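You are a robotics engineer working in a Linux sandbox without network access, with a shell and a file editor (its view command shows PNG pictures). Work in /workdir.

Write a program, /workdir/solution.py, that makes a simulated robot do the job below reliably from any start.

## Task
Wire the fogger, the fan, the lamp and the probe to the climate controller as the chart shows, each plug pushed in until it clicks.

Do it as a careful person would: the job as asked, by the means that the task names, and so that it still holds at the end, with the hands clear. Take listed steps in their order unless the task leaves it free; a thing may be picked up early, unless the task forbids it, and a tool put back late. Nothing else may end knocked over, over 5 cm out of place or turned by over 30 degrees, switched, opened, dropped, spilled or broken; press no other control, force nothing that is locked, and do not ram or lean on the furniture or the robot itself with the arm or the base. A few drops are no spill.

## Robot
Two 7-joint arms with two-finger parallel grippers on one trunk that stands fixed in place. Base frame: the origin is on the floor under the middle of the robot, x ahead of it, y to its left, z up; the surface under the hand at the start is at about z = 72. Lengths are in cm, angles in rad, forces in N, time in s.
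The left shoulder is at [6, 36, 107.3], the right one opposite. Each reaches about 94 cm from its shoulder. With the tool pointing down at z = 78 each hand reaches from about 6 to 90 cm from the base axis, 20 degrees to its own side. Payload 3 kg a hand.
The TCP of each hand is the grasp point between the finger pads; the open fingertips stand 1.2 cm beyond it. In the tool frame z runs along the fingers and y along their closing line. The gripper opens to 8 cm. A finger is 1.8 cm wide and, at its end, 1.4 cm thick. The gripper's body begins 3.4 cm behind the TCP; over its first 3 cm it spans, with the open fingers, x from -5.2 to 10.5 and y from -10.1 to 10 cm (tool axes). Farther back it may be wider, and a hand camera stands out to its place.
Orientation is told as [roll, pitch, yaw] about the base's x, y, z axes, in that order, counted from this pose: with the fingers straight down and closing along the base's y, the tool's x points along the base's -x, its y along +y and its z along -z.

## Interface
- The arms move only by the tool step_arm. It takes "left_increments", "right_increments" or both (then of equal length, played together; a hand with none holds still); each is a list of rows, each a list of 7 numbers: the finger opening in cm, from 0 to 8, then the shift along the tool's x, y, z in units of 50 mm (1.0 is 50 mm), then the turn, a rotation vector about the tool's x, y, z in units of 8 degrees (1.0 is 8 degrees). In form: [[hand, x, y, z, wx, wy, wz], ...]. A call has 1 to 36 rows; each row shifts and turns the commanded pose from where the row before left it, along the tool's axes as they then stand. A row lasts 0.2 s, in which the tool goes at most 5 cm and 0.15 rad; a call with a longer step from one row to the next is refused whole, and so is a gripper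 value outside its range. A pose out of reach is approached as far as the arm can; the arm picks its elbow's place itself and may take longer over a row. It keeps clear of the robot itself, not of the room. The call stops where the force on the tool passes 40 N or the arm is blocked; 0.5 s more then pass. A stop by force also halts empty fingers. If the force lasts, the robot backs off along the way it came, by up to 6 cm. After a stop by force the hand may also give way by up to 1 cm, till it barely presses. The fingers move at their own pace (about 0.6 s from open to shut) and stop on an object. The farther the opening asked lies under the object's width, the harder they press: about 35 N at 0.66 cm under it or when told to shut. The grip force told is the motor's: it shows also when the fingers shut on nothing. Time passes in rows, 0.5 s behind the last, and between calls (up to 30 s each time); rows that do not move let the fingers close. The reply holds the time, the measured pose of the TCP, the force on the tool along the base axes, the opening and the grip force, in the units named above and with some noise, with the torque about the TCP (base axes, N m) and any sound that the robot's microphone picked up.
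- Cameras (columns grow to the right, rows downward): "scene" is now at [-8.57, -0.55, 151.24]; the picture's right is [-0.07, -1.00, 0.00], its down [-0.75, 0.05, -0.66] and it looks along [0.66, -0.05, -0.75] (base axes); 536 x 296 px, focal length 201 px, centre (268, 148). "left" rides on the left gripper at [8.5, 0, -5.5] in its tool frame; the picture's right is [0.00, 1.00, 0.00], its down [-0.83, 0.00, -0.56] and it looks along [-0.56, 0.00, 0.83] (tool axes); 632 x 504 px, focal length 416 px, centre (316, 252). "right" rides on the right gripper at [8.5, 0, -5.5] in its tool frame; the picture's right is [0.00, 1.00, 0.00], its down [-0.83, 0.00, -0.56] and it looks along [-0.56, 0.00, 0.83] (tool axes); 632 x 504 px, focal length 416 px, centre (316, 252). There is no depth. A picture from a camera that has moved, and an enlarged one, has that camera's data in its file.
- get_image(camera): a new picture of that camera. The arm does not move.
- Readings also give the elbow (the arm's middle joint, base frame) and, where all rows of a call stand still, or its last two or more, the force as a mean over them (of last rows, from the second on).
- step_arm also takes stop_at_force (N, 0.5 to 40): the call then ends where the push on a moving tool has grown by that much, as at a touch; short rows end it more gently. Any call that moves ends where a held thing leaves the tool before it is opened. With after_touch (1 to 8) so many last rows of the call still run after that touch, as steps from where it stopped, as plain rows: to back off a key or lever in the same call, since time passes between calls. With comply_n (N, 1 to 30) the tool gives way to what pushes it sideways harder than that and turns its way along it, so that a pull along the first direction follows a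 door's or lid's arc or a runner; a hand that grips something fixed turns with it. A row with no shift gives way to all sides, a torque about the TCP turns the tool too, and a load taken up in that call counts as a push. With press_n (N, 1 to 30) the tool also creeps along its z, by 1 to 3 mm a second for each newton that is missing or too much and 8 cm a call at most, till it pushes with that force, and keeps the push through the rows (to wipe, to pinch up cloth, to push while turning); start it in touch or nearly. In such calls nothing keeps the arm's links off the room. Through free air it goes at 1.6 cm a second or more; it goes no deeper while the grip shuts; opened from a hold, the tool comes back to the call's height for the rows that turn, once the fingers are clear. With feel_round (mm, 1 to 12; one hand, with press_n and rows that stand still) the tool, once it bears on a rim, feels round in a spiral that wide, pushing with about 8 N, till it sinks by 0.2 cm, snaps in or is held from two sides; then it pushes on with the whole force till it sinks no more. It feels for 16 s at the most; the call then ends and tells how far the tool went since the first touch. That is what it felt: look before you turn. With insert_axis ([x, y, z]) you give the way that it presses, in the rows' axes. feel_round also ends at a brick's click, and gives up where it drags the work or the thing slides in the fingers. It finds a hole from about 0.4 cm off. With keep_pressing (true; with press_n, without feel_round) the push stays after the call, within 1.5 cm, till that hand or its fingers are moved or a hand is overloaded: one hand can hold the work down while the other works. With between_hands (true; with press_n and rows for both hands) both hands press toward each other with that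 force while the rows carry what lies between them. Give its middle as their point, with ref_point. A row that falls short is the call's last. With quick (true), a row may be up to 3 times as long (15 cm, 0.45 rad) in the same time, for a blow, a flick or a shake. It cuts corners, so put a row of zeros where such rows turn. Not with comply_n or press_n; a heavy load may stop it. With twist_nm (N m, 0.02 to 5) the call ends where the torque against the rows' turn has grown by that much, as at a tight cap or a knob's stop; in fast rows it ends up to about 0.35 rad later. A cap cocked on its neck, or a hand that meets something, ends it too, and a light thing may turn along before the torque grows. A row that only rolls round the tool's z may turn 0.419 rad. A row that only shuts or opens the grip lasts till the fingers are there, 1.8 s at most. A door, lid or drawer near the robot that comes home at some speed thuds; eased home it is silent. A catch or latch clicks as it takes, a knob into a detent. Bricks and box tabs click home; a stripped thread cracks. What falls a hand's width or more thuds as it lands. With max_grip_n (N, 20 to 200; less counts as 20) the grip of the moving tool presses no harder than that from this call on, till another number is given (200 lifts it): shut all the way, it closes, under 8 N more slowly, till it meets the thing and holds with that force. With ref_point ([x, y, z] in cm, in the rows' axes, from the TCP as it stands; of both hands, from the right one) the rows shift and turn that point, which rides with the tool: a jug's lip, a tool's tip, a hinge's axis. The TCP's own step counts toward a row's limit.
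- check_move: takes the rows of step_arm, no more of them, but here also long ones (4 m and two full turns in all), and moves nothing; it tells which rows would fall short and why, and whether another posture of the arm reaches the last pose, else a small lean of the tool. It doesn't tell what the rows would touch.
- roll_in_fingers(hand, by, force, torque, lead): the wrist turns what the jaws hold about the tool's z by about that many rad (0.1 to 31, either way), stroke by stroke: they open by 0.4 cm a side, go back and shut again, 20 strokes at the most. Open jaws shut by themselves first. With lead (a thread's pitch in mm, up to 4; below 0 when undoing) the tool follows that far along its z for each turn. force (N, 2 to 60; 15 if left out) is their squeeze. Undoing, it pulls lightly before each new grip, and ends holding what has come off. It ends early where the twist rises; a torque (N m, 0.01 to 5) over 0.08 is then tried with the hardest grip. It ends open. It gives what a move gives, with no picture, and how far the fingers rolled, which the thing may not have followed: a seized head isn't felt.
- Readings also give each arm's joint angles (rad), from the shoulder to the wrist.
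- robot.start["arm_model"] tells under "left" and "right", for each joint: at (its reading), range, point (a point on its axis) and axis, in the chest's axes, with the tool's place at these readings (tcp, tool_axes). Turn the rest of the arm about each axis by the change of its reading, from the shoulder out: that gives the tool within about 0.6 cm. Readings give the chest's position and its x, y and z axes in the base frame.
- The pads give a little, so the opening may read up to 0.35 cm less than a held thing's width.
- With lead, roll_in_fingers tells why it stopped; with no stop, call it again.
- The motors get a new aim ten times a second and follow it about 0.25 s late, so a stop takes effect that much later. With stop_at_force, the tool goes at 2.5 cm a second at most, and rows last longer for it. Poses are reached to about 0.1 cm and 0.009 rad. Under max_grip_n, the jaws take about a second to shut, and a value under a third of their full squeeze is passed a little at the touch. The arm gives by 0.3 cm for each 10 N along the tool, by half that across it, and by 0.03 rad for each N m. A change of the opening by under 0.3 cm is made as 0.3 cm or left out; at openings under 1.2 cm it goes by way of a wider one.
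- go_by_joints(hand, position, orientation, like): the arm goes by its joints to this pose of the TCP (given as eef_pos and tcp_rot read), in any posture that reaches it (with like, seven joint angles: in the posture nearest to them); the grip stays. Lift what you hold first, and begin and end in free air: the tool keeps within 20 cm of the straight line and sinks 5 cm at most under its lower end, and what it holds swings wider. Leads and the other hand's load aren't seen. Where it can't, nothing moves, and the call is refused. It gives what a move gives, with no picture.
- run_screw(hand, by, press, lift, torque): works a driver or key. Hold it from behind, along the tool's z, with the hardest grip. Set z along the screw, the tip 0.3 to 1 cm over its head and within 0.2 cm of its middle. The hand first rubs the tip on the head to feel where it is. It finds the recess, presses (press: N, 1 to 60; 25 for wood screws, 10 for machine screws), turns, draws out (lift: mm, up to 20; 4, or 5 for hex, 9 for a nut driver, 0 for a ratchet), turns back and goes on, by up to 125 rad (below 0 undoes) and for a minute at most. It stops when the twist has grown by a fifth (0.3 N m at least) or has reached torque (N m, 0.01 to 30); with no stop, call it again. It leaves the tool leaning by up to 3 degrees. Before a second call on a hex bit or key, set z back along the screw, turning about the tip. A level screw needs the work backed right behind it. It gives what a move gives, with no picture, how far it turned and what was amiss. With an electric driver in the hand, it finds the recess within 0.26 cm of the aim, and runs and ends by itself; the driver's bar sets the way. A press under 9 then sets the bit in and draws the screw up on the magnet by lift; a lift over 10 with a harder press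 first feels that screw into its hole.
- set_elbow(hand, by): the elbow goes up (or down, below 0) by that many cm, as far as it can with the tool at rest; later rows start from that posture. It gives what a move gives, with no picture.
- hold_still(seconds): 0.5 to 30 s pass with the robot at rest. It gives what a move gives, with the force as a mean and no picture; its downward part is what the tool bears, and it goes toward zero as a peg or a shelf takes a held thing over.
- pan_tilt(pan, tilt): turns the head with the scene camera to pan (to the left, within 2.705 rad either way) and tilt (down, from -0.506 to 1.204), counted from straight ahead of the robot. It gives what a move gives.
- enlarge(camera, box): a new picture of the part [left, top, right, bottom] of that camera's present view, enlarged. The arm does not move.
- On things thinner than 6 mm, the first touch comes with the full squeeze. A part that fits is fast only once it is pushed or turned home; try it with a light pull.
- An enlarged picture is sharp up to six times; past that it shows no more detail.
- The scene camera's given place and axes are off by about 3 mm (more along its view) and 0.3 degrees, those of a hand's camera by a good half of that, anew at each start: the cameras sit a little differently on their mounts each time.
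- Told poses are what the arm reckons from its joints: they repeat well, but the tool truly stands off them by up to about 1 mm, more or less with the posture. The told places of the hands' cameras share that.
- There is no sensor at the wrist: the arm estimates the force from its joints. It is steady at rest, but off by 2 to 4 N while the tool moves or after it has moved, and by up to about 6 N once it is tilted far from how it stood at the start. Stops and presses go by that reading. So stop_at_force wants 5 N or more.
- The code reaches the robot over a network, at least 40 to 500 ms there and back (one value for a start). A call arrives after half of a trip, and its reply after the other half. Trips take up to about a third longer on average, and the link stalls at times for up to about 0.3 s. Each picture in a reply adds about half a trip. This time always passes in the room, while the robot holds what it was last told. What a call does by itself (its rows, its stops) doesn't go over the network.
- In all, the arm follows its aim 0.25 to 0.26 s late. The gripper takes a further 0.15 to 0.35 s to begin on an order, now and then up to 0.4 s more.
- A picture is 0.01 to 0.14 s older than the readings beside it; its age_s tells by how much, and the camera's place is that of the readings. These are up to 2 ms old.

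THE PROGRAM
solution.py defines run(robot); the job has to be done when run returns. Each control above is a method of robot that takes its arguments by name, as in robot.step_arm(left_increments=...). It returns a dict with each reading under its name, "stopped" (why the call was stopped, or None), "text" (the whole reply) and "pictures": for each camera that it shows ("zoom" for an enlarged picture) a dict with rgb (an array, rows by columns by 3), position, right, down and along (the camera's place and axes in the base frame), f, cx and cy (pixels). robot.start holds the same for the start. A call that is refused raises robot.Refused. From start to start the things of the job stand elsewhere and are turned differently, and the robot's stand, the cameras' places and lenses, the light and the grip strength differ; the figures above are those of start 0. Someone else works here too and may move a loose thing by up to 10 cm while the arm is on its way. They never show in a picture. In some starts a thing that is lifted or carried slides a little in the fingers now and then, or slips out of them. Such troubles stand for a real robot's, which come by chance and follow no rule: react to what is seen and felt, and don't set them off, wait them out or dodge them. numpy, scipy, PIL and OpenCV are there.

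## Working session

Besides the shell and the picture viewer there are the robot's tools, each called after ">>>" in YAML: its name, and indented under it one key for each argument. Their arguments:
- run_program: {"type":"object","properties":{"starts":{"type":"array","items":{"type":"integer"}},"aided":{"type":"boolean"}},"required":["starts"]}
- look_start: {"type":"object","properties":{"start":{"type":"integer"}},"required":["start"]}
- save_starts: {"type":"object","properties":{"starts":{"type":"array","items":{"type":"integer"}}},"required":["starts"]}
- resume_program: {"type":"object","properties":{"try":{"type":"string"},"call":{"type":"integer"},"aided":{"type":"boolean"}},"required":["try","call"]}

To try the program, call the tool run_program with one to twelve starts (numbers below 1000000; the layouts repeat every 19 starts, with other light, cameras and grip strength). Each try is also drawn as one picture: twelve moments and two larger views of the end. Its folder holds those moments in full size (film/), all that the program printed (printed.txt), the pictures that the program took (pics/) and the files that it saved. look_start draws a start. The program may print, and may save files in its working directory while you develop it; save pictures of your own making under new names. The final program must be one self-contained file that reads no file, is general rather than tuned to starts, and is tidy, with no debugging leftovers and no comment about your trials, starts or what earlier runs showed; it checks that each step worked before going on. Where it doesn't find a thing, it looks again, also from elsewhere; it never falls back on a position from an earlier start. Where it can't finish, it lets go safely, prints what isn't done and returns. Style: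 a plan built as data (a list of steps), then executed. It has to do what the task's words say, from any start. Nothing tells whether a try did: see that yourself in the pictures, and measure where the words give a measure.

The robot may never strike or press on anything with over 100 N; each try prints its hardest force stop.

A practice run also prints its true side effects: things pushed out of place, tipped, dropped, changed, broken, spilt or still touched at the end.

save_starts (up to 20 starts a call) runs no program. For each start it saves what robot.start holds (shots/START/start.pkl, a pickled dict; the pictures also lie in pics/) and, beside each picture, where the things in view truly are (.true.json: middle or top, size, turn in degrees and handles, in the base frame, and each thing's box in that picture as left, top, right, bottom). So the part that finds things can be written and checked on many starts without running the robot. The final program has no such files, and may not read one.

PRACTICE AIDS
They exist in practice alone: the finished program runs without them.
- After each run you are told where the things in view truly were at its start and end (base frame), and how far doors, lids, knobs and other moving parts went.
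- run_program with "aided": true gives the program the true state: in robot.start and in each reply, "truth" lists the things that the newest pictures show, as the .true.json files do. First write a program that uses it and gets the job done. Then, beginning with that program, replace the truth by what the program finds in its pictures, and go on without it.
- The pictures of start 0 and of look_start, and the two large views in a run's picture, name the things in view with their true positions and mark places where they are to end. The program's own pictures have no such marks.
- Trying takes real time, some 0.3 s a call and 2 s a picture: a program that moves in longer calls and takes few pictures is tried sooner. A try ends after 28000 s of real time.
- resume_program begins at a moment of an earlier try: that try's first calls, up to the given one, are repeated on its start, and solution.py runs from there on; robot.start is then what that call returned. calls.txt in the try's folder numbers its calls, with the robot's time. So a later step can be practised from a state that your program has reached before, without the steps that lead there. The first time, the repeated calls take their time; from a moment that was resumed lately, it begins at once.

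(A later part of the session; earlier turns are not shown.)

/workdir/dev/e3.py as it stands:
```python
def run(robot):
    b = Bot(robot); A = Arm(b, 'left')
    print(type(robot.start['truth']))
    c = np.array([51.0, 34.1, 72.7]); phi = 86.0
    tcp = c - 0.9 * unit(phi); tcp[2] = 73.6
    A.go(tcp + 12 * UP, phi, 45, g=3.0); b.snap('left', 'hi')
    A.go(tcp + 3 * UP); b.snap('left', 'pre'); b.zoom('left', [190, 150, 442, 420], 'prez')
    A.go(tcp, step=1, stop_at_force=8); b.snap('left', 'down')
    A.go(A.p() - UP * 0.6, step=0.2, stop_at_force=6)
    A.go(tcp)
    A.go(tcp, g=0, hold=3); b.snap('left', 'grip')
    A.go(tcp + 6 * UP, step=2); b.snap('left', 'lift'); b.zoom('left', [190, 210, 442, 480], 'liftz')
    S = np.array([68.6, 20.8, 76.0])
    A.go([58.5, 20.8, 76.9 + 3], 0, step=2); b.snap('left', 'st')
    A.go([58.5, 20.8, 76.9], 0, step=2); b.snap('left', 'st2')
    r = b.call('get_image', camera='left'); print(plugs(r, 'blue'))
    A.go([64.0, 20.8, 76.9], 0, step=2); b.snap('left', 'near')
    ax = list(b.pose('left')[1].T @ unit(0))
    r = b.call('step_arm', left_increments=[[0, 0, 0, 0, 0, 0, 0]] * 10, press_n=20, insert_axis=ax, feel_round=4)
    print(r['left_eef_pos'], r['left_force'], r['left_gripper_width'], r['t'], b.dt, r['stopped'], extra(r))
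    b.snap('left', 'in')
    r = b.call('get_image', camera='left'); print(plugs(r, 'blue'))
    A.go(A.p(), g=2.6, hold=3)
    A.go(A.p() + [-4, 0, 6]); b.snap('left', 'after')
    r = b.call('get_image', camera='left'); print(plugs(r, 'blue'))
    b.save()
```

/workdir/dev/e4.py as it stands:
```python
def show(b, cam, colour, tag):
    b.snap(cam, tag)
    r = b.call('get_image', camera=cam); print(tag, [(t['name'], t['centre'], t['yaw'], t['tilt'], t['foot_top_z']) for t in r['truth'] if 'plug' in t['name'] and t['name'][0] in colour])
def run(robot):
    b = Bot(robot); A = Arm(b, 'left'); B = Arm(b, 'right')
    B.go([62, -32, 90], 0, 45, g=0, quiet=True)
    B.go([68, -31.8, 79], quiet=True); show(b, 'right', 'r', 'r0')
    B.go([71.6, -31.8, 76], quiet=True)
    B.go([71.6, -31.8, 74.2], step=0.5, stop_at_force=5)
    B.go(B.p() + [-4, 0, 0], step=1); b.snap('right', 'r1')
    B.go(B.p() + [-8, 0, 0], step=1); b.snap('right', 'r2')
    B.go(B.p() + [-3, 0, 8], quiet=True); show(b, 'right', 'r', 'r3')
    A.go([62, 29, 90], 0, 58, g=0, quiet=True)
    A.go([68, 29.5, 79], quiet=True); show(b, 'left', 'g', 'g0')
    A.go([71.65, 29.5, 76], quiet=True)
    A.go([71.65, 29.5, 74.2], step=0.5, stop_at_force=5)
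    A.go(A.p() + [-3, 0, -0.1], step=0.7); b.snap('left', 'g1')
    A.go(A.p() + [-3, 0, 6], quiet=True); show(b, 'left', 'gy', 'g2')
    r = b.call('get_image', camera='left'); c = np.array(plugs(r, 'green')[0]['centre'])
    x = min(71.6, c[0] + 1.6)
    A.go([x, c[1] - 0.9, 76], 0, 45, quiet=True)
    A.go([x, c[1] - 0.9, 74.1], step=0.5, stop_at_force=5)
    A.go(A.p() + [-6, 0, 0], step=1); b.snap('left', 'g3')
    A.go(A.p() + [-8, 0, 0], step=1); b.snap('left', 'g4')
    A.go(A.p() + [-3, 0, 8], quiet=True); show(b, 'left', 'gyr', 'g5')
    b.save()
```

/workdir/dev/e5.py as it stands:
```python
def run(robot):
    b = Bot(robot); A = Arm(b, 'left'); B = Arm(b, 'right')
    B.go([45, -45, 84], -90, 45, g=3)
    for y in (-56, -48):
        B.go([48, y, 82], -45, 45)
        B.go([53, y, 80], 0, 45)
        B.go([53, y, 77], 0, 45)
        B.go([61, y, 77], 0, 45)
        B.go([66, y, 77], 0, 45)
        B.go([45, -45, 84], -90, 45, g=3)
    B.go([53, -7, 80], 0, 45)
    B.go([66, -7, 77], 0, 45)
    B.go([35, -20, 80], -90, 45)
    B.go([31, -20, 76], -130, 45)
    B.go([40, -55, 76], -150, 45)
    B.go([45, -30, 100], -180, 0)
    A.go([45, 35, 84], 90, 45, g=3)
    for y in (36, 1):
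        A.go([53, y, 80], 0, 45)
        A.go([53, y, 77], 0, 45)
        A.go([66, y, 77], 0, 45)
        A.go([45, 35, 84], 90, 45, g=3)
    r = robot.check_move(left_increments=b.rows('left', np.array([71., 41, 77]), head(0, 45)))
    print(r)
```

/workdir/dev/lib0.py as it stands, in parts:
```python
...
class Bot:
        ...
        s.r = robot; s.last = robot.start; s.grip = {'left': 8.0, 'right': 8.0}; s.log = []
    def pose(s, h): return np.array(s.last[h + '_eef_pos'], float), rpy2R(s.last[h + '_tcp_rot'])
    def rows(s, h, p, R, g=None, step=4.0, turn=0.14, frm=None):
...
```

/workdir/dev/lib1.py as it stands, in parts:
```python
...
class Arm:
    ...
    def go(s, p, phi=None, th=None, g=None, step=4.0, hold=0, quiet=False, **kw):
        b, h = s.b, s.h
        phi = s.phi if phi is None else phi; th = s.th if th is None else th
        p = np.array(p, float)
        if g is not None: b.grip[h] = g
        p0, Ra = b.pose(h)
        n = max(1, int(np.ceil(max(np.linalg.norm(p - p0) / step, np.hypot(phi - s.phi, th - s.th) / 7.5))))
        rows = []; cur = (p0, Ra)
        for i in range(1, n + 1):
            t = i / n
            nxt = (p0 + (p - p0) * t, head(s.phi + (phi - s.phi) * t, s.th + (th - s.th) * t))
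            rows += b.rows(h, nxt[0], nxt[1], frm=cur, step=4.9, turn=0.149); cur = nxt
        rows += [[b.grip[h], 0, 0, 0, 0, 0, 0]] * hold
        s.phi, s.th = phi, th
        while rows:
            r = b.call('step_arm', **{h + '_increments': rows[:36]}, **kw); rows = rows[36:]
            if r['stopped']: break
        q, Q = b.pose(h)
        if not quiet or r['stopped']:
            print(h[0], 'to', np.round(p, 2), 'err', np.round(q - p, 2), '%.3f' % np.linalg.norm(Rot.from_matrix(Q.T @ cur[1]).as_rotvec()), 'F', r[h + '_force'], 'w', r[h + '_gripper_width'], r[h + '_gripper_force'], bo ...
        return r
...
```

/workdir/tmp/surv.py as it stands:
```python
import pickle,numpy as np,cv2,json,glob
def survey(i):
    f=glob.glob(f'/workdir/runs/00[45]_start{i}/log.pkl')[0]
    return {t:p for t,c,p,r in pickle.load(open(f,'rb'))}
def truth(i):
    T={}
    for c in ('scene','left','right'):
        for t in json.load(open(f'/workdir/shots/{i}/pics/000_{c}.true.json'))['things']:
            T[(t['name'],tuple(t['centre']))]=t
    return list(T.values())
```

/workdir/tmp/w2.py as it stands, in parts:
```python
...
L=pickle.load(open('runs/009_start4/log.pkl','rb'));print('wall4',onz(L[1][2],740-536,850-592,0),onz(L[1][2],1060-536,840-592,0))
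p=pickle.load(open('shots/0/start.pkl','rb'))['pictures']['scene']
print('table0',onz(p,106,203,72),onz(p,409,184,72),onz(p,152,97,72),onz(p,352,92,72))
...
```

```bash
cd /workdir
cat > tmp/c1.py <<'E'
import sys; sys.path.insert(0,'tmp')
from surv import *
def proj(p,X):
    d=X-p['position'];z=d@p['along'];return np.array([p['cx']+p['f']*(d@p['right'])/z-.5,p['cy']+p['f']*(d@p['down'])/z-.5])
import collections
st=collections.defaultdict(list)
for i in range(19):
    S=survey(i)
    for tag in('L0','R0'):
        p=S[tag];im=p['rgb'].astype(float)
        tab=np.median(im[:250].reshape(-1,3),0)
        f=lambda c:np.array([np.log((c[0]+8)/(c[1]+8)),np.log((c[2]+8)/(c[1]+8)),c[1]])
        st['table'].append(f(tab))
        px=im[60:250,100:530].reshape(-1,3);q=np.log((px[:,[0,2]]+8)/(px[:,[1]]+8))-f(tab)[:2]
        st['tablespread'].append(np.r_[np.percentile(q[:,0],[5,95]),np.percentile(q[:,1],5)])
        for t in truth(i):
            if 'plug' in t['name']:
                u,v=proj(p,np.array(t['centre'])+[0,0,.6]).round().astype(int)
                if 3<u<628 and 3<v<365:
                    c=np.median(im[v-1:v+2,u-2:u+3].reshape(-1,3),0);st[t['name']].append(f(c));st[t['name']+' rel'].append(np.r_[(f(c)-f(tab))[:2],c[1]/tab[1]])
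for k,v in sorted(st.items()):
    v=np.array(v);print(k,len(v),'min',v.min(0).round(2),'med',np.median(v,0).round(2),'max',v.max(0).round(2))
ims=[survey(i)[t]['rgb'] for i,t in((0,'L0'),(7,'L0'),(11,'L0'),(13,'R0'))]
cv2.imwrite('tmp/a.png',np.vstack([np.hstack(ims[:2]),np.hstack(ims[2:])])[...,::-1])
E
python3 tmp/c1.py
```

```text
blue plug 35 min [-0.53  0.53 88.  ] med [ -0.46   0.58 111.  ] max [ -0.37   0.63 132.  ]
blue plug rel 35 min [-0.63  0.8   0.6 ] med [-0.59  0.84  0.78] max [-0.52  0.88  0.84]
green plug 19 min [-0.65 -0.54 99.  ] med [ -0.61  -0.48 141.  ] max [ -0.51  -0.4  165.  ]
green plug rel 19 min [-0.78 -0.25  0.66] med [-0.73 -0.21  0.99] max [-0.65 -0.15  1.03]
red plug 29 min [ 0.83 -0.09 62.  ] med [ 9.2e-01 -3.0e-02  7.6e+01] max [1.0e+00 3.0e-02 9.1e+01]
red plug rel 29 min [0.73 0.21 0.46] med [0.8  0.23 0.52] max [0.86 0.27 0.61]
table 38 min [ 5.00e-02 -3.10e-01  1.18e+02] med [ 1.30e-01 -2.60e-01  1.47e+02] max [  0.18  -0.19 164.  ]
tablespread 38 min [-0.03  0.02 -0.09] med [-0.02  0.04 -0.04] max [-0.01  0.06 -0.02]
yellow plug 38 min [ 4.00e-02 -1.14e+00  1.39e+02] med [ 1.400e-01 -1.020e+00  2.005e+02] max [ 1.90e-01 -7.50e-01  2.39e+02]
yellow plug rel 38 min [-0.06 -0.92  1.01] med [ 0.01 -0.74  1.39] max [ 0.04 -0.56  1.57]
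```

View /workdir/tmp/a.png

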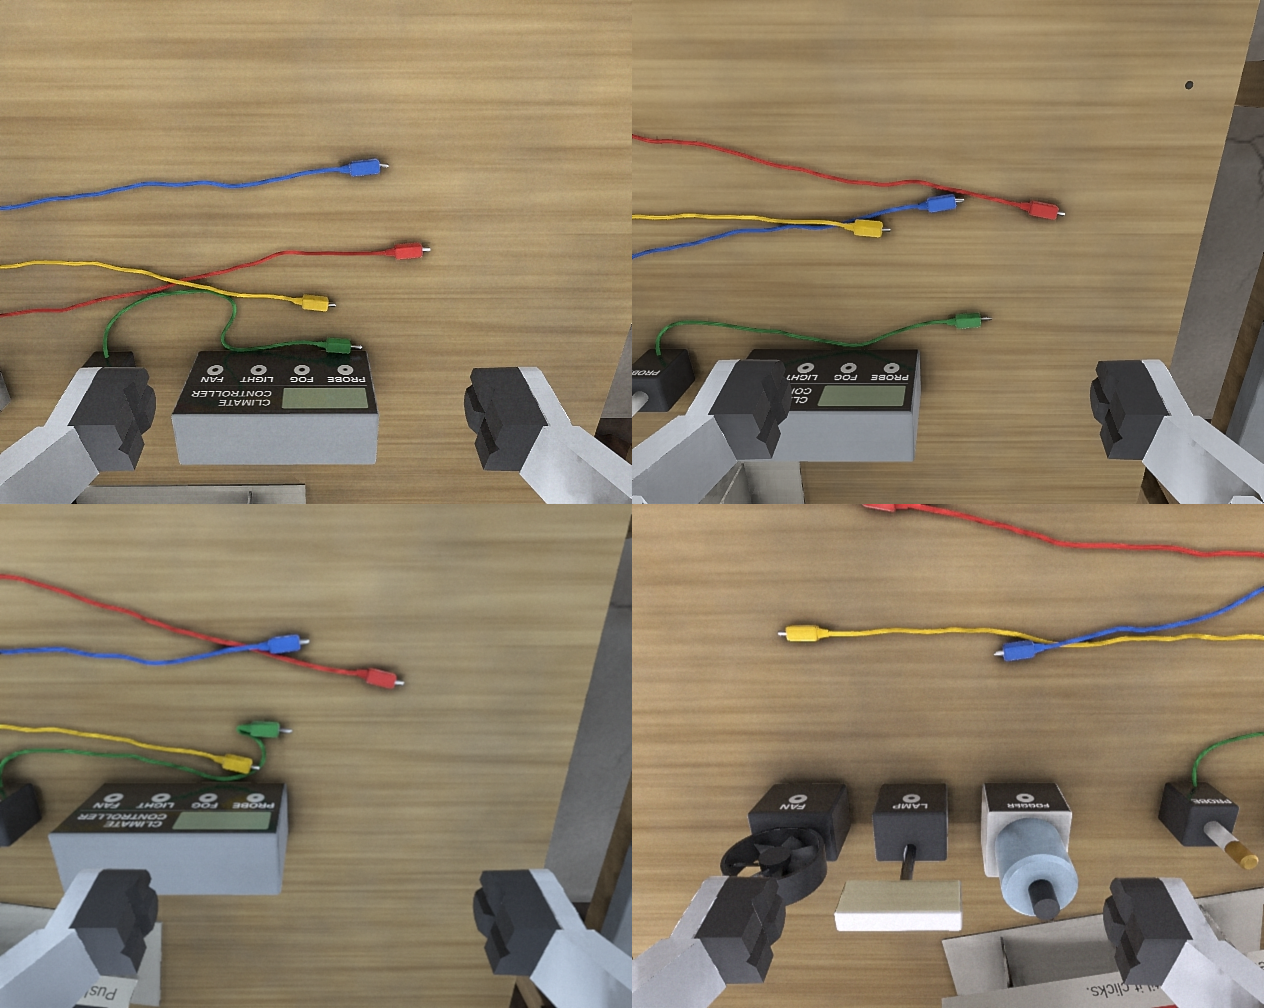

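```bash
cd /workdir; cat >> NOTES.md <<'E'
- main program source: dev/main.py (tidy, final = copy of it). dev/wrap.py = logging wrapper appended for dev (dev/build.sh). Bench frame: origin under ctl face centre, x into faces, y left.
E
cat > dev/main.py <<'E'
"""Wire the fogger, the fan, the lamp and the probe to the climate controller.

Lengths are in cm and angles in degrees.  Work is planned in the bench frame: its origin lies on
the table under the middle of the controller's face, x runs into the faces, y to the left, z up.
A pose is (x, y, z, heading, roll, tilt).  A hand's heading is the side that its camera is on,
and tilt leans the fingers that way; a plug's heading is the way that its pin points.
"""
from dataclasses import dataclass
from itertools import product

import cv2
import numpy as np
from scipy.ndimage import map_coordinates
from scipy.spatial.transform import Rotation

# The wiring chart: lead, port of the controller, device.  The probe's lead is fixed to it.
CHART = [("blue", "FOG", "fogger"), ("red", "FAN", "fan"), ("yellow", "LIGHT", "lamp"),
         ("green", "PROBE", None)]

# The equipment: y of each socket, and solids as (x from, x to, y from, y to, height).
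TABLE_Z = 72.0
SOCKET_Y = {"PROBE": 7.5, "FOG": 2.5, "LIGHT": -2.5, "FAN": -7.5,
            "fogger": -40.0, "lamp": -52.0, "fan": -64.0}
SOCKET_Z, RING_RADIUS = 4.0, 0.9
PROBE_OUTLET = np.array([0.0, -20.0])
PROBE_TETHER = 33.0
SIDE_WALL_Y = -104.0
SOLIDS = [
    (0, 7, -10.5, 10.5, 11.0),                                                  # controller
    (0, 6, -22.6, -17.4, 6.0), (2.5, 5, -21.2, -18.8, 12.0),                    # probe
    (0, 8, -44.3, -35.7, 7.0), (0.5, 8, -43.5, -36.5, 13.3), (2.8, 5.2, -41.2, -38.8, 16.3),  # fogger
    (0, 7, -55.8, -48.2, 7.0), (2.4, 5, -57.0, -47.0, 18.3),                    # lamp
    (0, 7, -68.3, -59.7, 7.0), (1.6, 5, -68.4, -59.6, 15.9),                    # fan
    (5, 25, -56.0, -10.5, 37.0), (7, 25, -10.5, 6.0, 37.0),                     # room for the chart
]

# A plug, about the middle of its body.
HALF_LENGTH, HALF_WIDTH, EDGE_RADIUS = 1.45, 0.7, 0.25
SLEEVE_END, SLEEVE_RADIUS = -2.55, 0.42
PIN_LENGTH = {"blue": 1.0, "red": 1.0, "yellow": 1.0, "green": 1.4}
CORD_HEIGHT = 0.45

# Pins go in level with the hand at this tilt: its camera then passes over the devices.
PLUGGING_TILT = 45.0
SIDE = {"left": 1, "right": -1}
UP = np.array([0.0, 0.0, 1.0])
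FLIP = np.diag([1.0, -1.0, -1.0])


class Setback(Exception):
    """A step did not work as meant and has to be tried afresh."""


# ---------------------------------------------------------------------------------- geometry

def turn(heading, roll=0.0, tilt=0.0):
    return Rotation.from_euler("ZXY", [heading, roll, -tilt], degrees=True).as_matrix()


def angles(matrix, near=0.0):
    heading, roll, dip = Rotation.from_matrix(matrix).as_euler("ZXY", degrees=True)
    return np.array([near + wrap(heading - near), roll, -dip])


def wrap(angle):
    return (angle + 180.0) % 360.0 - 180.0


def ahead(heading):
    return turn(heading)[:, 0]


def tool_axes(pose):
    return turn(*pose[3:]) @ FLIP


def shifted(pose, shift):
    return np.r_[pose[:3] + shift, pose[3:]]


def between(start, end, step=1.0, swing=7.0):
    """Evenly spaced poses after start, up to end."""
    change = end - start
    count = int(np.ceil(max(np.linalg.norm(change[:3]) / step, np.abs(change[3:]).sum() / swing, 1)))
    return [start + change * k / count for k in range(1, count + 1)]


def block(xs, ys, zs, step):
    """Points on the surface of a box."""
    axes = [np.linspace(a, b, int(np.ceil(abs(b - a) / step)) + 1) for a, b in (xs, ys, zs)]
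    grid = np.stack(np.meshgrid(*axes, indexing="ij"), -1)
    inner = np.zeros(grid.shape[:3], bool)
    inner[1:-1, 1:-1, 1:-1] = True
    return grid[~inner]


PALM = np.vstack([
    block((-2, 2), (-10.2, 10.2), (-10, -3.4), 0.8),
    block((-5.2, -3), (-2, 2), (-8.4, -4.6), 0.5),
    block((-1.25, 1.25), (-1.4, 1.4), (-2.5, 0), 0.6) @ turn(0, 0, 34).T + [8.5, 0, -5.5],
    block((-4.4, 4.4), (-4.4, 4.4), (-24, -10.7), 2.2)])
FINGER = np.vstack([block((-0.9, 0.9), (0, 1.4), (-0.8, 1.2), 0.25),
                    block((-1.1, 1.1), (0.2, 2.8), (-3.4, -1.6), 0.5)])


def finger_points(opening):
    finger = FINGER + [0, opening / 2, 0]
    return np.vstack([finger, finger * [1, -1, 1]])


def tip_depth(tilt):
    """How far the lowest edge of the fingertips lies under the TCP."""
    return 1.2 * np.cos(np.radians(tilt)) + 0.9 * np.sin(np.radians(tilt))


def rounded_body():
    ways = block((-1, 1), (-1, 1), (-1, 1), 0.25)
    ways /= np.linalg.norm(ways, axis=1, keepdims=True)
    core = np.array([HALF_LENGTH, HALF_WIDTH, HALF_WIDTH]) - EDGE_RADIUS
    return np.vstack([ways[(ways * signs >= 0).all(1)] * EDGE_RADIUS + core * signs
                      for signs in product((-1, 1), repeat=3)])


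BODY = rounded_body()


@dataclass
class Plug:
    colour: str
    middle: np.ndarray
    axes: np.ndarray
    quality: float = 1.0

    @property
    def heading(self):
        return angles(self.axes)[0]

    def along(self, distance):
        return self.middle + distance * self.axes[:, 0]

    @property
    def tip(self):
        return self.along(HALF_LENGTH + PIN_LENGTH[self.colour])

    def carried(self, origin, axes):
        return Plug(self.colour, origin + axes @ self.middle, axes @ self.axes, self.quality)

    def relative(self, origin, axes):
        return self.carried(-axes.T @ origin, axes.T)


@dataclass(eq=False)
class End:
    """One plug of a lead, with the hand that handles it and the socket that it is meant for."""
    colour: str
    hand: str
    socket: str
    seated: bool = False

    def __str__(self):
        return f"the {self.colour} plug for the {self.socket} socket"

    @property
    def home(self):
        return Plug(self.colour, np.array([-HALF_LENGTH, SOCKET_Y[self.socket], SOCKET_Z]), np.eye(3))


# ------------------------------------------------------------------------------------ vision

class View:
    """A picture with its camera in the bench frame."""

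    def __init__(self, picture, origin, axes):
        self.rgb = np.asarray(picture["rgb"], np.float32)
        self.eye = (np.asarray(picture["position"], float) - origin) @ axes
        self.axes = np.array([picture[key] for key in ("right", "down", "along")], float) @ axes
        self.f = picture["f"]
        self.centre = np.array([picture["cx"], picture["cy"]]) - 0.5
        red, green, blue = cv2.split(cv2.GaussianBlur(self.rgb, (0, 0), 0.7))
        warm, cool = np.log((red + 8) / (green + 8)), np.log((blue + 8) / (green + 8))
        self.masks = {"blue": (cool > 0.25) & (warm < -0.2) & (blue > 55),
                      "red": (warm > 0.52) & (red > 55),
                      "green": (warm < -0.25) & (cool < -0.15) & (green > 45),
                      "yellow": (cool < -0.6) & (np.abs(warm - 0.1) < 0.2) & (green > 75)}
        self.contrast = {"blue": blue - red, "red": red - green, "green": green - red,
                         "yellow": (red + green) / 2 - blue, "ring": blue}

    def project(self, points):
        local = (points - self.eye) @ self.axes.T
        return self.centre + self.f * local[..., :2] / np.maximum(local[..., 2:], 1e-3)

    def scale(self, point):
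        """Pixels per cm at a point."""
        return self.f / ((point - self.eye) @ self.axes[2])

    def at_height(self, pixel, z):
        ray = np.r_[(np.asarray(pixel) - self.centre) / self.f, 1.0] @ self.axes
        return self.eye + ray * (z - self.eye[2]) / min(ray[2], -1e-3)

    def shows(self, pixels, border=2):
        return ((pixels > border) & (pixels < np.array(self.rgb.shape[1::-1]) - 1 - border)).all(-1)

    def others(self, colour):
        return np.any([mask for name, mask in self.masks.items() if name != colour], axis=0)


def sample(image, pixels):
    return map_coordinates(image, [pixels[..., 1], pixels[..., 0]], np.float32, order=1, mode="nearest")


def fit_outline(view, contrast, outline, middle, axes, slack, reach):
    """Move a shape till its outline lies where the contrast falls off.

    outline(middle, axes) gives points round the shape in its own axes and which of them count;
    slack holds how far it may be expected to shift along and turn about those axes.
    Returns its middle, its axes and the share of the outline that lies on an edge.
    """
    stiffness = np.diag((0.1 / np.r_[slack[:3], np.radians(slack[3:])]) ** 2)
    offset, quality = np.zeros(6), 0.0
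    for share in (1, 1, 0.6, 0.4, 0.25, 0.15):
        local, usable = outline(middle, axes)
        points = middle + local @ axes.T
        pixels, scale = view.project(points), view.scale(middle)
        usable = usable & view.shows(pixels)
        if scale <= 0 or usable.sum() < 20:
            return middle, axes, 0.0
        normals = (np.roll(pixels, -1, 0) - np.roll(pixels, 1, 0))[:, ::-1] * [1, -1]
        normals /= np.linalg.norm(normals, axis=1, keepdims=True) + 1e-9
        normals *= np.sign((normals * (pixels - pixels.mean(0))).sum())
        span = max(2.5, reach * share * scale)
        steps = np.arange(-span - 1, span + 1.01, 0.5)
        profile = sample(contrast, pixels[:, None] + steps[None, :, None] * normals[:, None])
        fall, steps = profile[:, :-4] - profile[:, 4:], steps[2:-2]
        peak = (fall * np.exp(-0.5 * (steps / span) ** 2)).argmax(1)
        height = fall[np.arange(len(fall)), peak]
        crest = np.clip(fall - 0.6 * height[:, None], 0, None) * (np.abs(steps - steps[peak, None]) <= 2.5)
        miss = (crest @ steps) / (crest.sum(1) + 1e-9) / scale
        found = usable & (height > max(5.0, 0.25 * np.percentile(height[usable], 75)))
        pull = np.stack([((view.project(points + 0.01 * way) - pixels) * normals).sum(1)
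                         for way in axes.T], 1) / (0.01 * scale)
        jacobian = np.hstack([pull, np.cross(local, pull)])
        step, tolerance = np.zeros(6), max(0.015, 0.5 / scale)
        for loose in (12, 6, 3, 1.5, 1):
            weight = found / (1 + ((miss - jacobian @ step) / (loose * tolerance)) ** 2)
            normal = jacobian.T * weight * (0.03 / tolerance) ** 2
            step = np.linalg.solve(normal @ jacobian + stiffness, normal @ miss - stiffness @ offset)
        offset += step
        middle, axes = middle + axes @ step[:3], axes @ Rotation.from_rotvec(step[3:]).as_matrix()
        quality = (found & (np.abs(miss - jacobian @ step) < 2.5 * tolerance)).sum() / usable.sum()
    return middle, axes, quality


def fit_plug(view, guess, slack, reach=0.5):
    hidden = cv2.dilate(view.others(guess.colour).astype(np.uint8), np.ones((5, 5), np.uint8))

    def outline(middle, axes):
        pixels = view.project(middle + BODY @ axes.T)
        hull = cv2.convexHull(pixels.astype(np.float32), returnPoints=False)[:, 0]
        hull = np.r_[hull, hull[0]]
        length = np.r_[0, np.cumsum(np.linalg.norm(np.diff(pixels[hull], axis=0), axis=1))]
        marks = np.linspace(0, length[-1], 100, endpoint=False)
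        local = np.stack([np.interp(marks, length, BODY[hull, k]) for k in range(3)], 1)
        pixels = view.project(middle + local @ axes.T)
        sleeve = view.project(middle + np.outer(np.linspace(-HALF_LENGTH, SLEEVE_END, 6), axes[:, 0]))
        gap = np.linalg.norm(pixels[:, None] - sleeve, axis=2).min(1) / view.scale(middle)
        return local, (gap > SLEEVE_RADIUS + 0.08) & (sample(hidden, pixels) < 0.5)

    return Plug(guess.colour, *fit_outline(view, view.contrast[guess.colour], outline,
                                           guess.middle, guess.axes, slack, reach))


def likeness(view, plug, evidence=None):
    """Up to 1: how well the plug's colour covers its body and sleeve and stops around it."""
    if evidence is None:
        evidence = view.masks[plug.colour] + 0.5 * view.others(plug.colour)
    body = [(x, y, 0) for x in (-1.1, -0.55, 0, 0.55, 1.1) for y in (-0.45, 0, 0.45)]
    sleeve = [(x, 0, 0) for x in (-1.9, -2.2, -2.5)]
    pin = [(x, y, 0) for x in (2.1, 2.4) for y in (-0.3, 0, 0.3)]
    beside = [(x, y, 0) for x in (-1.2, -0.4, 0.4, 1.2) for y in (-1.3, 1.3)]
    cover = [sample(evidence, view.project(plug.middle + np.array(part) @ plug.axes.T)).mean()
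             for part in (body, sleeve, pin, beside)]
    return float(np.dot(cover, [0.7, 0.3, -0.3, -0.5]))


def lying_plugs(view, colour):
    """The plugs of one colour that lie on the table in this view."""
    mask, others = view.masks[colour], view.others(colour)
    scale = view.scale(view.at_height(view.centre, HALF_WIDTH))
    disc = cv2.getStructuringElement(cv2.MORPH_ELLIPSE, (int(0.8 * scale) | 1,) * 2)
    whole = mask | (cv2.morphologyEx(mask.astype(np.uint8), cv2.MORPH_CLOSE, disc).astype(bool)
                    & cv2.dilate(others.astype(np.uint8), np.ones((3, 3), np.uint8)).astype(bool))
    cores = cv2.distanceTransform(whole.astype(np.uint8), cv2.DIST_L2, 5) > 0.42 * scale
    evidence = (mask + 0.5 * others).astype(np.float32)
    plugs = []
    for centre in cv2.connectedComponentsWithStats(cores.astype(np.uint8))[3][1:]:
        middle = view.at_height(centre, HALF_WIDTH)
        if not (-42 < middle[0] < 8 and -95 < middle[1] < 48) or in_solid(middle):
            continue
        guess = max((Plug(colour, middle + shift * ahead(heading), turn(heading))
                     for heading in range(0, 360, 15) for shift in (-0.5, 0, 0.5)),
                    key=lambda plug: likeness(view, plug, evidence))
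        plug = fit_plug(view, guess, (1, 1, 0.01, 0.1, 0.1, 30))
        plug.quality *= likeness(view, plug, evidence)
        if plug.quality > 0.3:
            plugs.append(plug)
    plugs.sort(key=lambda plug: -plug.quality)
    return [plug for k, plug in enumerate(plugs)
            if all(np.linalg.norm(plug.middle - better.middle) > 2.5 for better in plugs[:k])]


def in_solid(point):
    return any(x0 < point[0] and y0 < point[1] < y1 for x0, _, y0, y1, _ in SOLIDS)


def socket_rings(view):
    """The middles of all pale rings of a socket's size, taken to be at a socket's height."""
    grey = cv2.resize(view.rgb.mean(2), None, fx=2, fy=2, interpolation=cv2.INTER_CUBIC)
    rings = []
    for level in range(60, 215, 12):
        contours, tree = cv2.findContours((grey > level).astype(np.uint8), cv2.RETR_CCOMP, cv2.CHAIN_APPROX_NONE)
        for k, contour in enumerate(contours):
            if tree[0, k, 3] >= 0 or tree[0, k, 2] < 0 or not 40 < len(contour) < 500:
                continue
            centre, size, _ = cv2.fitEllipse(contour)
            area = cv2.contourArea(contour)
            if abs(area - np.pi / 4 * size[0] * size[1]) > 0.03 * area:
                continue
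            middle = view.at_height(np.array(centre) / 2 - 0.25, SOCKET_Z)
            radius = np.ptp(contour[:, 0, 0]) / 4 / view.scale(middle)
            if 0.85 < radius / RING_RADIUS < 1.25 and all(np.linalg.norm(middle - ring) > 1 for ring in rings):
                rings.append(middle)
    return rings


def fit_row(rings):
    """Match rings to the row of sockets: its origin and heading, or None."""
    rings, ys = np.array(rings).reshape(-1, 3)[:, :2], np.array(list(SOCKET_Y.values()))
    best = []
    for first, second, y in product(rings, rings, ys[:4]):
        if first[1] - second[1] > 25:
            left = (first - second) / np.linalg.norm(first - second)
            gaps = np.linalg.norm(first + np.outer(ys - y, left)[:, None] - rings, axis=2)
            pairs = [(ys[k], *rings[gaps[k].argmin()]) for k in range(len(ys)) if gaps[k].min() < 1.2]
            best = max(best, pairs, key=len)
    best = np.array(best).reshape(-1, 3)
    if (best[:, 0] > -20).sum() < 3 or (best[:, 0] < -20).sum() < 2:
        return None
    left, origin = np.polyfit(best[:, 0], best[:, 1:], 1)
    return origin, np.degrees(np.arctan2(-left[0], left[1]))


def fit_ring(view, guess):
    around = np.linspace(0, 2 * np.pi, 80, endpoint=False)
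    circle = RING_RADIUS * np.stack([0 * around, np.cos(around), np.sin(around)], 1)
    starts = [guess + [0, y, z] for y, z in product(np.arange(-0.8, 0.81, 0.1), np.arange(-1.2, 1.21, 0.1))]
    rims = view.project(np.array(starts)[:, None, None] + np.stack([0.75 * circle, 1.2 * circle]))
    inner, outer = sample(view.contrast["ring"], rims).mean(2).T
    middle, _, quality = fit_outline(view, view.contrast["ring"], lambda *_: (circle, np.ones(80, bool)),
                                     starts[(inner - outer).argmax()], np.eye(3), (1, 1, 1, 0.1, 0.1, 0.1), 0.15)
    return middle, quality


# ---------------------------------------------------------------------------------- the table

class Table:
    """Height maps of what stands and lies on the table, to keep the hand clear of it."""
    CELL = 0.1
    CORNER = np.array([-48.0, -100.0])
    SHAPE = (730, 1550)

    def __init__(self, plugs=(), cords=None, seated=()):
        self.plugs, self.cords = list(plugs), cords or {}
        self.fixed = np.zeros(self.SHAPE, np.float32)
        for x0, x1, y0, y1, height in SOLIDS:
            (i0, j0), (i1, j1) = self.cells(np.array([[x0 - 0.45, y0 - 0.6], [x1 + 0.6, y1 + 0.6]]))
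            self.fixed[i0:i1, j0:j1] = np.maximum(self.fixed[i0:i1, j0:j1], height + 0.2)
        for end in seated:
            self.draw(self.fixed, end.home, 0.4)
        self.things = self.fixed.copy()
        for plug in self.plugs:
            self.draw(self.things, plug, 0.25)

    @classmethod
    def cells(cls, points):
        return np.clip(np.round((points[..., :2] - cls.CORNER) / cls.CELL), 0, np.array(cls.SHAPE) - 1).astype(int)

    @classmethod
    def places(cls, mask):
        return np.argwhere(mask) * cls.CELL + cls.CORNER

    @classmethod
    def cords_in(cls, view):
        """For each colour, the cells in which it is seen."""
        rows, columns = np.indices(cls.SHAPE) * cls.CELL + cls.CORNER[:, None, None]
        pixels = view.project(np.dstack([rows, columns, np.full(cls.SHAPE, CORD_HEIGHT / 2)])).astype(np.float32)
        return {colour: (cv2.remap(mask.astype(np.uint8), pixels, None, cv2.INTER_NEAREST) > 0) & (rows < 4)
                for colour, mask in view.masks.items()}

    @classmethod
    def draw(cls, heights, plug, margin):
        nose = HALF_LENGTH + PIN_LENGTH[plug.colour]
        for rear, front, radius in ((SLEEVE_END, 0, SLEEVE_RADIUS), (0, nose, 0.25),
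                                    (-HALF_LENGTH, HALF_LENGTH, HALF_WIDTH)):
            corners = [plug.along(x) + y * (radius + margin) * ahead(plug.heading + 90)
                       for x, y in ((rear - margin, -1), (rear - margin, 1), (front + margin, 1), (front + margin, -1))]
            layer = np.zeros_like(heights)
            cv2.fillConvexPoly(layer, cls.cells(np.array(corners))[:, ::-1].astype(np.int32),
                               float(plug.middle[2] + radius))
            np.maximum(heights, layer, out=heights)

    @classmethod
    def clearance(cls, heights, pose, points):
        """How far points of the tool stay above the map."""
        points = pose[:3] + points @ tool_axes(pose).T
        return (points[:, 2] - heights[tuple(cls.cells(points).T)]).min()

    def admits(self, pose, opening, heights=None):
        heights = self.things if heights is None else heights
        return (self.clearance(heights, pose, PALM) > 0
                and self.clearance(heights, pose, finger_points(opening)) > -0.02)

    def foreign_distance(self, colour):
        """For each cell, the distance to the nearest lead of another colour."""
        taken = np.any([mask for name, mask in self.cords.items() if name != colour], axis=0)
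        return cv2.distanceTransform((~taken).astype(np.uint8), cv2.DIST_L2, 3) * self.CELL


@dataclass
class Grasp:
    pose: np.ndarray
    opening: float
    straight: bool
    cost: float


def grasp_pose(plug, heading, tilt, back, lift):
    """The hand with the lowest edge of its fingertips `back` behind the plug's middle."""
    lead = 1.2 * np.sin(np.radians(tilt)) - 0.9 * np.cos(np.radians(tilt)) if tilt > 25 else 0.0
    x, y, _ = plug.along(-back) - lead * ahead(heading)
    return np.array([x, y, tip_depth(tilt) + lift, heading, 0.0, tilt])


def grasps(table, plug, hand):
    """Ways to take a lying plug, best first.  Only straight ones are fit for plugging it in."""
    side, distance = SIDE[hand], table.foreign_distance(plug.colour)
    options = [(True, PLUGGING_TILT, skew, 0, back) for skew in (0, 8, -8, 15, -15) for back in (0.75, 0.55)]
    options += [(False, tilt, skew, flip, back) for tilt, flip, back in product((45, 20, 0), (0, 180), (0, 0.4, -0.4))
                for skew in (0, 15, -15, 25, -25, 35, -35, 45, -45, 55, -55, 65, -65)]
    found = []
    for straight, tilt, skew, flip, back in options:
        outward = 100 + wrap(side * (plug.heading + skew + flip) - 100)
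        if not (0 <= outward <= 170 if tilt > 25 else -20 <= outward <= 215):
            continue
        low = grasp_pose(plug, side * outward, tilt, back, 0.12)
        if table.clearance(table.things, low, PALM) <= 0:
            continue
        opening = next((width for width in (2.5, 3.2, 4.0, 4.8, 5.6, 6.4)
                        if width > 2.2 + abs(skew) / 25 and table.admits(low, width)), None)
        if opening is None:
            continue
        jaws = low[:3] + block((-0.9, 0.9), (-opening / 2 - 1.4, opening / 2 + 1.4), (1.0, 1.2), 0.2) @ tool_axes(low).T
        jaws = jaws[jaws[:, 2] < CORD_HEIGHT + 0.1]
        crowded = distance[tuple(table.cells(jaws).T)].min() < 0.25
        cost = abs(skew) / 15 + 4 * (not straight) + 2 * bool(flip) + 1.5 * crowded + (45 - tilt) / 45
        cost += abs(back - 0.75 * straight)
        found.append(Grasp(shifted(low, UP * 0.38 * crowded), opening, straight, cost))
    return sorted(found, key=lambda grasp: grasp.cost)


def rakes(table, plug):
    """Poses from which shut fingertips can draw the plug or its cord away from the faces."""
    cord = Table.places(table.cords[plug.colour])
    cord = cord[(np.linalg.norm(cord - plug.middle[:2], axis=1) < 35) & (cord[:, 0] < 0)]
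    found = []
    for y in plug.middle[1] + np.arange(-30, 30, 0.5):
        lane = cord[np.abs(cord[:, 1] - y) < 1.6]
        if len(lane) < 40:
            continue
        distance = abs(y - plug.along(-1.6)[1])
        on_plug = distance < 1.3
        x = max(plug.middle[0], plug.along(-HALF_LENGTH)[0]) + HALF_WIDTH if on_plug else lane[:, 0].max()
        for gap in (0.9, 0.6, 0.35):
            lift = max(0.55, 1.45 - gap) if on_plug else 0.05
            pose = np.array([x + gap - 0.2, y, tip_depth(45) + lift, 0, 0, 45])
            if table.admits(pose, 0, table.fixed if on_plug else None):
                found.append((distance + 3 * (0.9 - gap), pose, 4.0 if on_plug else min(9.0, 4.5 + distance / 3)))
                break
    return [option[1:] for option in sorted(found, key=lambda option: option[0])]


def segment_distance(points, start, end):
    way = end - start
    share = np.clip(((points - start) * way).sum(-1) / ((way * way).sum(-1) + 1e-9), 0, 1)
    return np.linalg.norm(points - start - share[..., None] * way, axis=-1)


def free_places(table, plug, hand, tether):
    """Spots in the open to lay a plug down, best first; tether is (anchor, length) or None."""
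    side = SIDE[hand]
    span = (-8, 28) if hand == "left" else (-72, -32)
    spots = np.array(list(product(np.arange(-30, -15.5), np.arange(*span))), float)
    if tether:
        spots = spots[np.linalg.norm(spots - tether[0], axis=1) < tether[1]]
    distance = table.foreign_distance(plug.colour)
    room = np.min([distance[tuple(table.cells(spots + [0, side * y]).T)] for y in (-1.5, 0, 2)], axis=0)
    cost = 0.15 * np.linalg.norm(spots - plug.middle[:2], axis=1) + 3 * np.clip(3.2 - room, 0, None)
    trail = plug.middle[:2] - [3, side * 22]
    for other in table.plugs:
        if other.colour != plug.colour:
            cost += 2 * np.clip(3.5 - segment_distance(other.middle[:2], spots, trail), 0, None)
            cost += np.clip(4.5 - segment_distance(other.middle[:2], spots - [0, side * 8], spots + [0, side * 8]), 0, None)
    return spots[np.argsort(cost)]


# -------------------------------------------------------------------------------------- robot

class Rig:
    """The robot's arms and hand cameras, in the bench frame."""

    def __init__(self, robot):
        self.robot, self.state = robot, robot.start
        self.origin, self.axes = np.array([0.0, 0.0, TABLE_Z]), np.eye(3)
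        self.headings = {hand: 180.0 * side for hand, side in SIDE.items()}
        self.openings = {hand: 8.0 for hand in SIDE}
        self.bench_known = False

    def set_bench(self, origin, heading):
        self.origin, self.axes = np.r_[origin, TABLE_Z], turn(heading)
        self.bench_known = True

    def call(self, name, **arguments):
        try:
            reply = getattr(self.robot, name)(**arguments)
        except self.robot.Refused as refusal:
            raise Setback(f"{name} was refused: {refusal}")
        if "left_eef_pos" in reply:
            self.state = reply
            for hand in SIDE:
                self.headings[hand] = self.pose(hand)[3]
        return reply

    def pose(self, hand):
        axes = self.axes.T @ Rotation.from_euler("xyz", self.state[hand + "_tcp_rot"]).as_matrix() @ turn(180)
        return np.r_[(self.state[hand + "_eef_pos"] - self.origin) @ self.axes, angles(axes, self.headings[hand])]

    def width(self, hand):
        return self.state[hand + "_gripper_width"]

    def in_base(self, point):
        return self.origin + self.axes @ point

    def rows(self, hand, poses):
        rows, last = [], self.pose(hand)
        for pose in poses:
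            axes = tool_axes(last)
            twist = Rotation.from_matrix(axes.T @ tool_axes(pose)).as_rotvec(degrees=True)
            rows.append(np.r_[self.openings[hand], (pose[:3] - last[:3]) @ axes / 5, twist / 8].tolist())
            last = pose
        return rows

    def route(self, hand, waypoints, step, swing=7.0):
        waypoints = [self.pose(hand), *waypoints]
        return [pose for start, end in zip(waypoints, waypoints[1:]) for pose in between(start, end, step, swing)]

    def can_reach(self, hand, *waypoints):
        rows = self.rows(hand, self.route(hand, waypoints, 10.0, 25.0))
        return "every row is in reach" in self.call("check_move", **{hand + "_increments": rows[:36]})["text"]

    def move(self, hand, *waypoints, step=3.0, touch=None):
        """Go through the waypoints.  With touch (N), stop at that force and return True."""
        poses = self.route(hand, waypoints, step)
        extra = {"stop_at_force": touch} if touch else {}
        while poses:
            count = 4 if self.elbow_room(hand) < 26 else 16
            part, poses = poses[:count], poses[count:]
            reply = self.call("step_arm", **{hand + "_increments": self.rows(hand, part)}, **extra)
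            if reply["stopped"]:
                if touch and "as much as was asked" in reply["stopped"]:
                    return True
                raise Setback(f"the {hand} arm was stopped: {reply['stopped']}")
            miss = self.pose(hand) - part[-1]
            if np.linalg.norm(miss[:3]) > 1.0 or np.abs(miss[3:]).max() > 5:
                raise Setback(f"the {hand} arm fell short of its pose")
            if self.elbow_room(hand) < 15:
                self.raise_elbow(hand)
                raise Setback(f"the {hand} elbow came near the wall")
        return False

    def settle(self, hand, pose):
        for _ in range(2):
            if np.linalg.norm(self.pose(hand)[:3] - pose[:3]) > 0.07:
                self.move(hand, pose)

    def elbow_room(self, hand):
        if not self.bench_known:
            return np.inf
        return (self.state[hand + "_elbow"] - self.origin) @ self.axes[:, 1] - SIDE_WALL_Y

    def raise_elbow(self, hand):
        if abs(self.state[hand + "_joint angles"][2]) > 0.35:
            self.call("set_elbow", hand=hand, by=20)

    def grip(self, hand, opening):
        self.openings[hand] = opening
        self.call("step_arm", **{hand + "_increments": [[opening, 0, 0, 0, 0, 0, 0]] * 2})

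    def press(self, hand, way, force, spiral=None):
        """Push along a way, feeling for the hole if spiral (mm) is given.  True if it clicks."""
        extra = {"feel_round": spiral} if spiral else {}
        reply = self.call("step_arm", **{hand + "_increments": [[0, 0, 0, 0, 0, 0, 0]] * 10}, press_n=force,
                          insert_axis=(way @ tool_axes(self.pose(hand))).tolist(), **extra)
        return clicked(reply)

    def look(self, hand):
        return View(self.call("get_image", camera=hand)["pictures"][hand], self.origin, self.axes)

    def look_at(self, hand, view, point, radius):
        """An enlarged picture around a point, from where the view was taken."""
        height, width = view.rgb.shape[:2]
        half = np.array([width / height, 1]) * min(radius * view.scale(point), height / 2)
        centre = np.clip(view.project(point), half, [width, height] - half)
        box = [int(round(edge)) for edge in np.r_[centre - half, centre + half]]
        return View(self.call("enlarge", camera=hand, box=box)["pictures"]["zoom"], self.origin, self.axes)


def clicked(reply):
    heard = [line for line in reply["text"].splitlines() if line.startswith("heard")]
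    return any(sound in line for line in heard for sound in ("snap", "click"))


# ---------------------------------------------------------------------------------------- job

class Job:
    def __init__(self, robot):
        self.rig = Rig(robot)
        self.ends = [End(colour, hand, socket) for colour, port, device in CHART
                     for hand, socket in (("left", port), ("right", device)) if socket]
        self.held = {hand: None for hand in SIDE}
        self.table = Table()

    def plan(self):
        return [(self.find_bench,),
                (self.make_room, "left"),
                (self.make_room, "right"),
                *[(self.connect, end) for end in self.ends],
                (self.inspect,)]

    @property
    def seated(self):
        return [end for end in self.ends if end.seated]

    # -- looking

    def find_bench(self):
        """Find the row of sockets, which fixes the bench frame."""
        rig, rings = self.rig, []
        for x, y, z in ((50, 0, 26), (44, 0, 32), (48, 10, 30), (48, -10, 30)):
            for hand, middle in (("left", 24), ("right", -30)):
                rig.move(hand, np.array([x, middle + y, z, 180 * SIDE[hand], 0, -10]))
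                rings += socket_rings(rig.look(hand))
            row = fit_row(rings)
            if row:
                rig.set_bench(*row)
                for hand in SIDE:
                    self.withdraw(hand)
                return
        raise Setback("the sockets were not found")

    def lookout(self, hand, shift=(0, 0, 0)):
        """The pose from which a hand looks down on its half of the table, clear of everything."""
        y = 3 if hand == "left" else -49
        return shifted(np.array([-17.0, y, 31, 90 * SIDE[hand], 0, 34]), shift)

    def survey(self, hand, shift=(0, 0, 0)):
        self.rig.openings[hand] = 8.0
        self.rig.move(hand, self.lookout(hand, shift))
        view = self.rig.look(hand)
        plugs = [plug for colour in view.masks for plug in lying_plugs(view, colour)
                 if not any(end.colour == colour and np.linalg.norm(
                     view.at_height(view.project(end.home.middle), HALF_WIDTH) - plug.middle) < 2.5
                            for end in self.seated)]
        self.table = Table(plugs, Table.cords_in(view), self.seated)

    def on_table(self, end):
        side = SIDE[end.hand]
        plugs = [plug for plug in self.table.plugs if plug.colour == end.colour]
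        best = max((plug.quality for plug in plugs), default=0)
        return max((plug for plug in plugs if plug.quality > 0.6 * best),
                   key=lambda plug: side * plug.middle[1], default=None)

    def locate(self, end):
        side = SIDE[end.hand]
        for shift in ((0, 0, 0), (5, -8 * side, -4), (-4, 12 * side, 2), (-8, -10 * side, 6), (6, 8 * side, -6)):
            self.survey(end.hand, shift)
            plug = self.on_table(end)
            if plug:
                return plug
        raise Setback(f"{end} is not to be seen")

    def measure_held(self, hand, view=None):
        """Renew the pose of the held plug in the tool's axes."""
        rig, held = self.rig, self.held[hand]
        if rig.width(hand) < 0.9:
            raise Setback("the plug has slipped out")
        pose = rig.pose(hand)
        guess = held.carried(pose[:3], tool_axes(pose))
        view = rig.look_at(hand, view or rig.look(hand), guess.middle, 2.6)
        plug = fit_plug(view, guess, (0.6, 0.3, 0.4, 0.5, 10, 6))
        if plug.quality < 0.6:
            plug = max((fit_plug(view, Plug(guess.colour, guess.along(shift), guess.axes @ turn(skew, 0, tilt)),
                                 (0.6, 0.3, 0.6, 0.5, 15, 15))
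                        for shift, skew, tilt in product((-0.6, 0, 0.6), (-20, 0, 20), (-15, 0, 15))),
                       key=lambda plug: plug.quality)
        if plug.quality < 0.4:
            raise Setback("the plug is not to be seen in the fingers")
        self.held[hand] = plug.relative(pose[:3], tool_axes(pose))

    def is_home(self, end, view):
        """Whether the plug sits against its socket's face."""
        plug = fit_plug(view, end.home, (0.6, 0.4, 0.05, 15, 2, 3))
        return plug.quality > 0.4 and likeness(view, plug) > 0.5 and np.linalg.norm(plug.middle - end.home.middle) < 0.55

    # -- moving

    def travel(self, hand, goal, step=3.0, touch=None):
        """Go to a pose by the lowest way that is clear of the devices and within reach."""
        rig, start = self.rig, self.rig.pose(hand)
        routes = [[goal]]
        for rise, back in ((0, 4), (0, 8), (6, 0), (6, 6), (14, 0), (20, 0)):
            z = max(start[2], goal[2], min(start[2], goal[2]) + rise)
            routes.append([np.r_[min(pose[0], max(start[0], goal[0]) - back), pose[1], z, pose[3:]]
                           for pose in (start, goal)] + [goal])
        for route in routes:
            poses = rig.route(hand, route, 1.0)
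            if all(self.table.admits(pose, rig.width(hand), self.table.fixed) for pose in poses) \
                    and rig.can_reach(hand, *route):
                if rig.move(hand, *route, step=step, touch=touch):
                    raise Setback("the lead is caught")
                return
        raise Setback(f"there is no clear way for the {hand} hand")

    def withdraw(self, hand):
        """Take the empty hand up and back to its lookout."""
        rig, goal = self.rig, self.lookout(hand)
        pose = rig.pose(hand)
        if pose[2] < 9:
            rig.move(hand, shifted(pose, UP * (9 - pose[2])), step=1.5)
        self.travel(hand, goal)
        rig.raise_elbow(hand)

    def recover(self, hand):
        """Lay down whatever the hand holds and clear it."""
        rig = self.rig
        pose = rig.pose(hand)
        if self.held[hand] and rig.width(hand) > 0.2:
            if abs(wrap(pose[3])) < 25 and pose[0] > -9:
                rig.move(hand, shifted(pose, [-9 - pose[0], 0, 0]), step=1.0, touch=30)
                pose = rig.pose(hand)
            rig.move(hand, np.r_[pose[:2], tip_depth(pose[5]) + 0.3, pose[3], 0, pose[5]], step=1.0, touch=6)
        if self.held[hand]:
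            rig.grip(hand, min(8.0, max(rig.width(hand), 1.4) + 1.2))
        self.held[hand] = None
        self.withdraw(hand)

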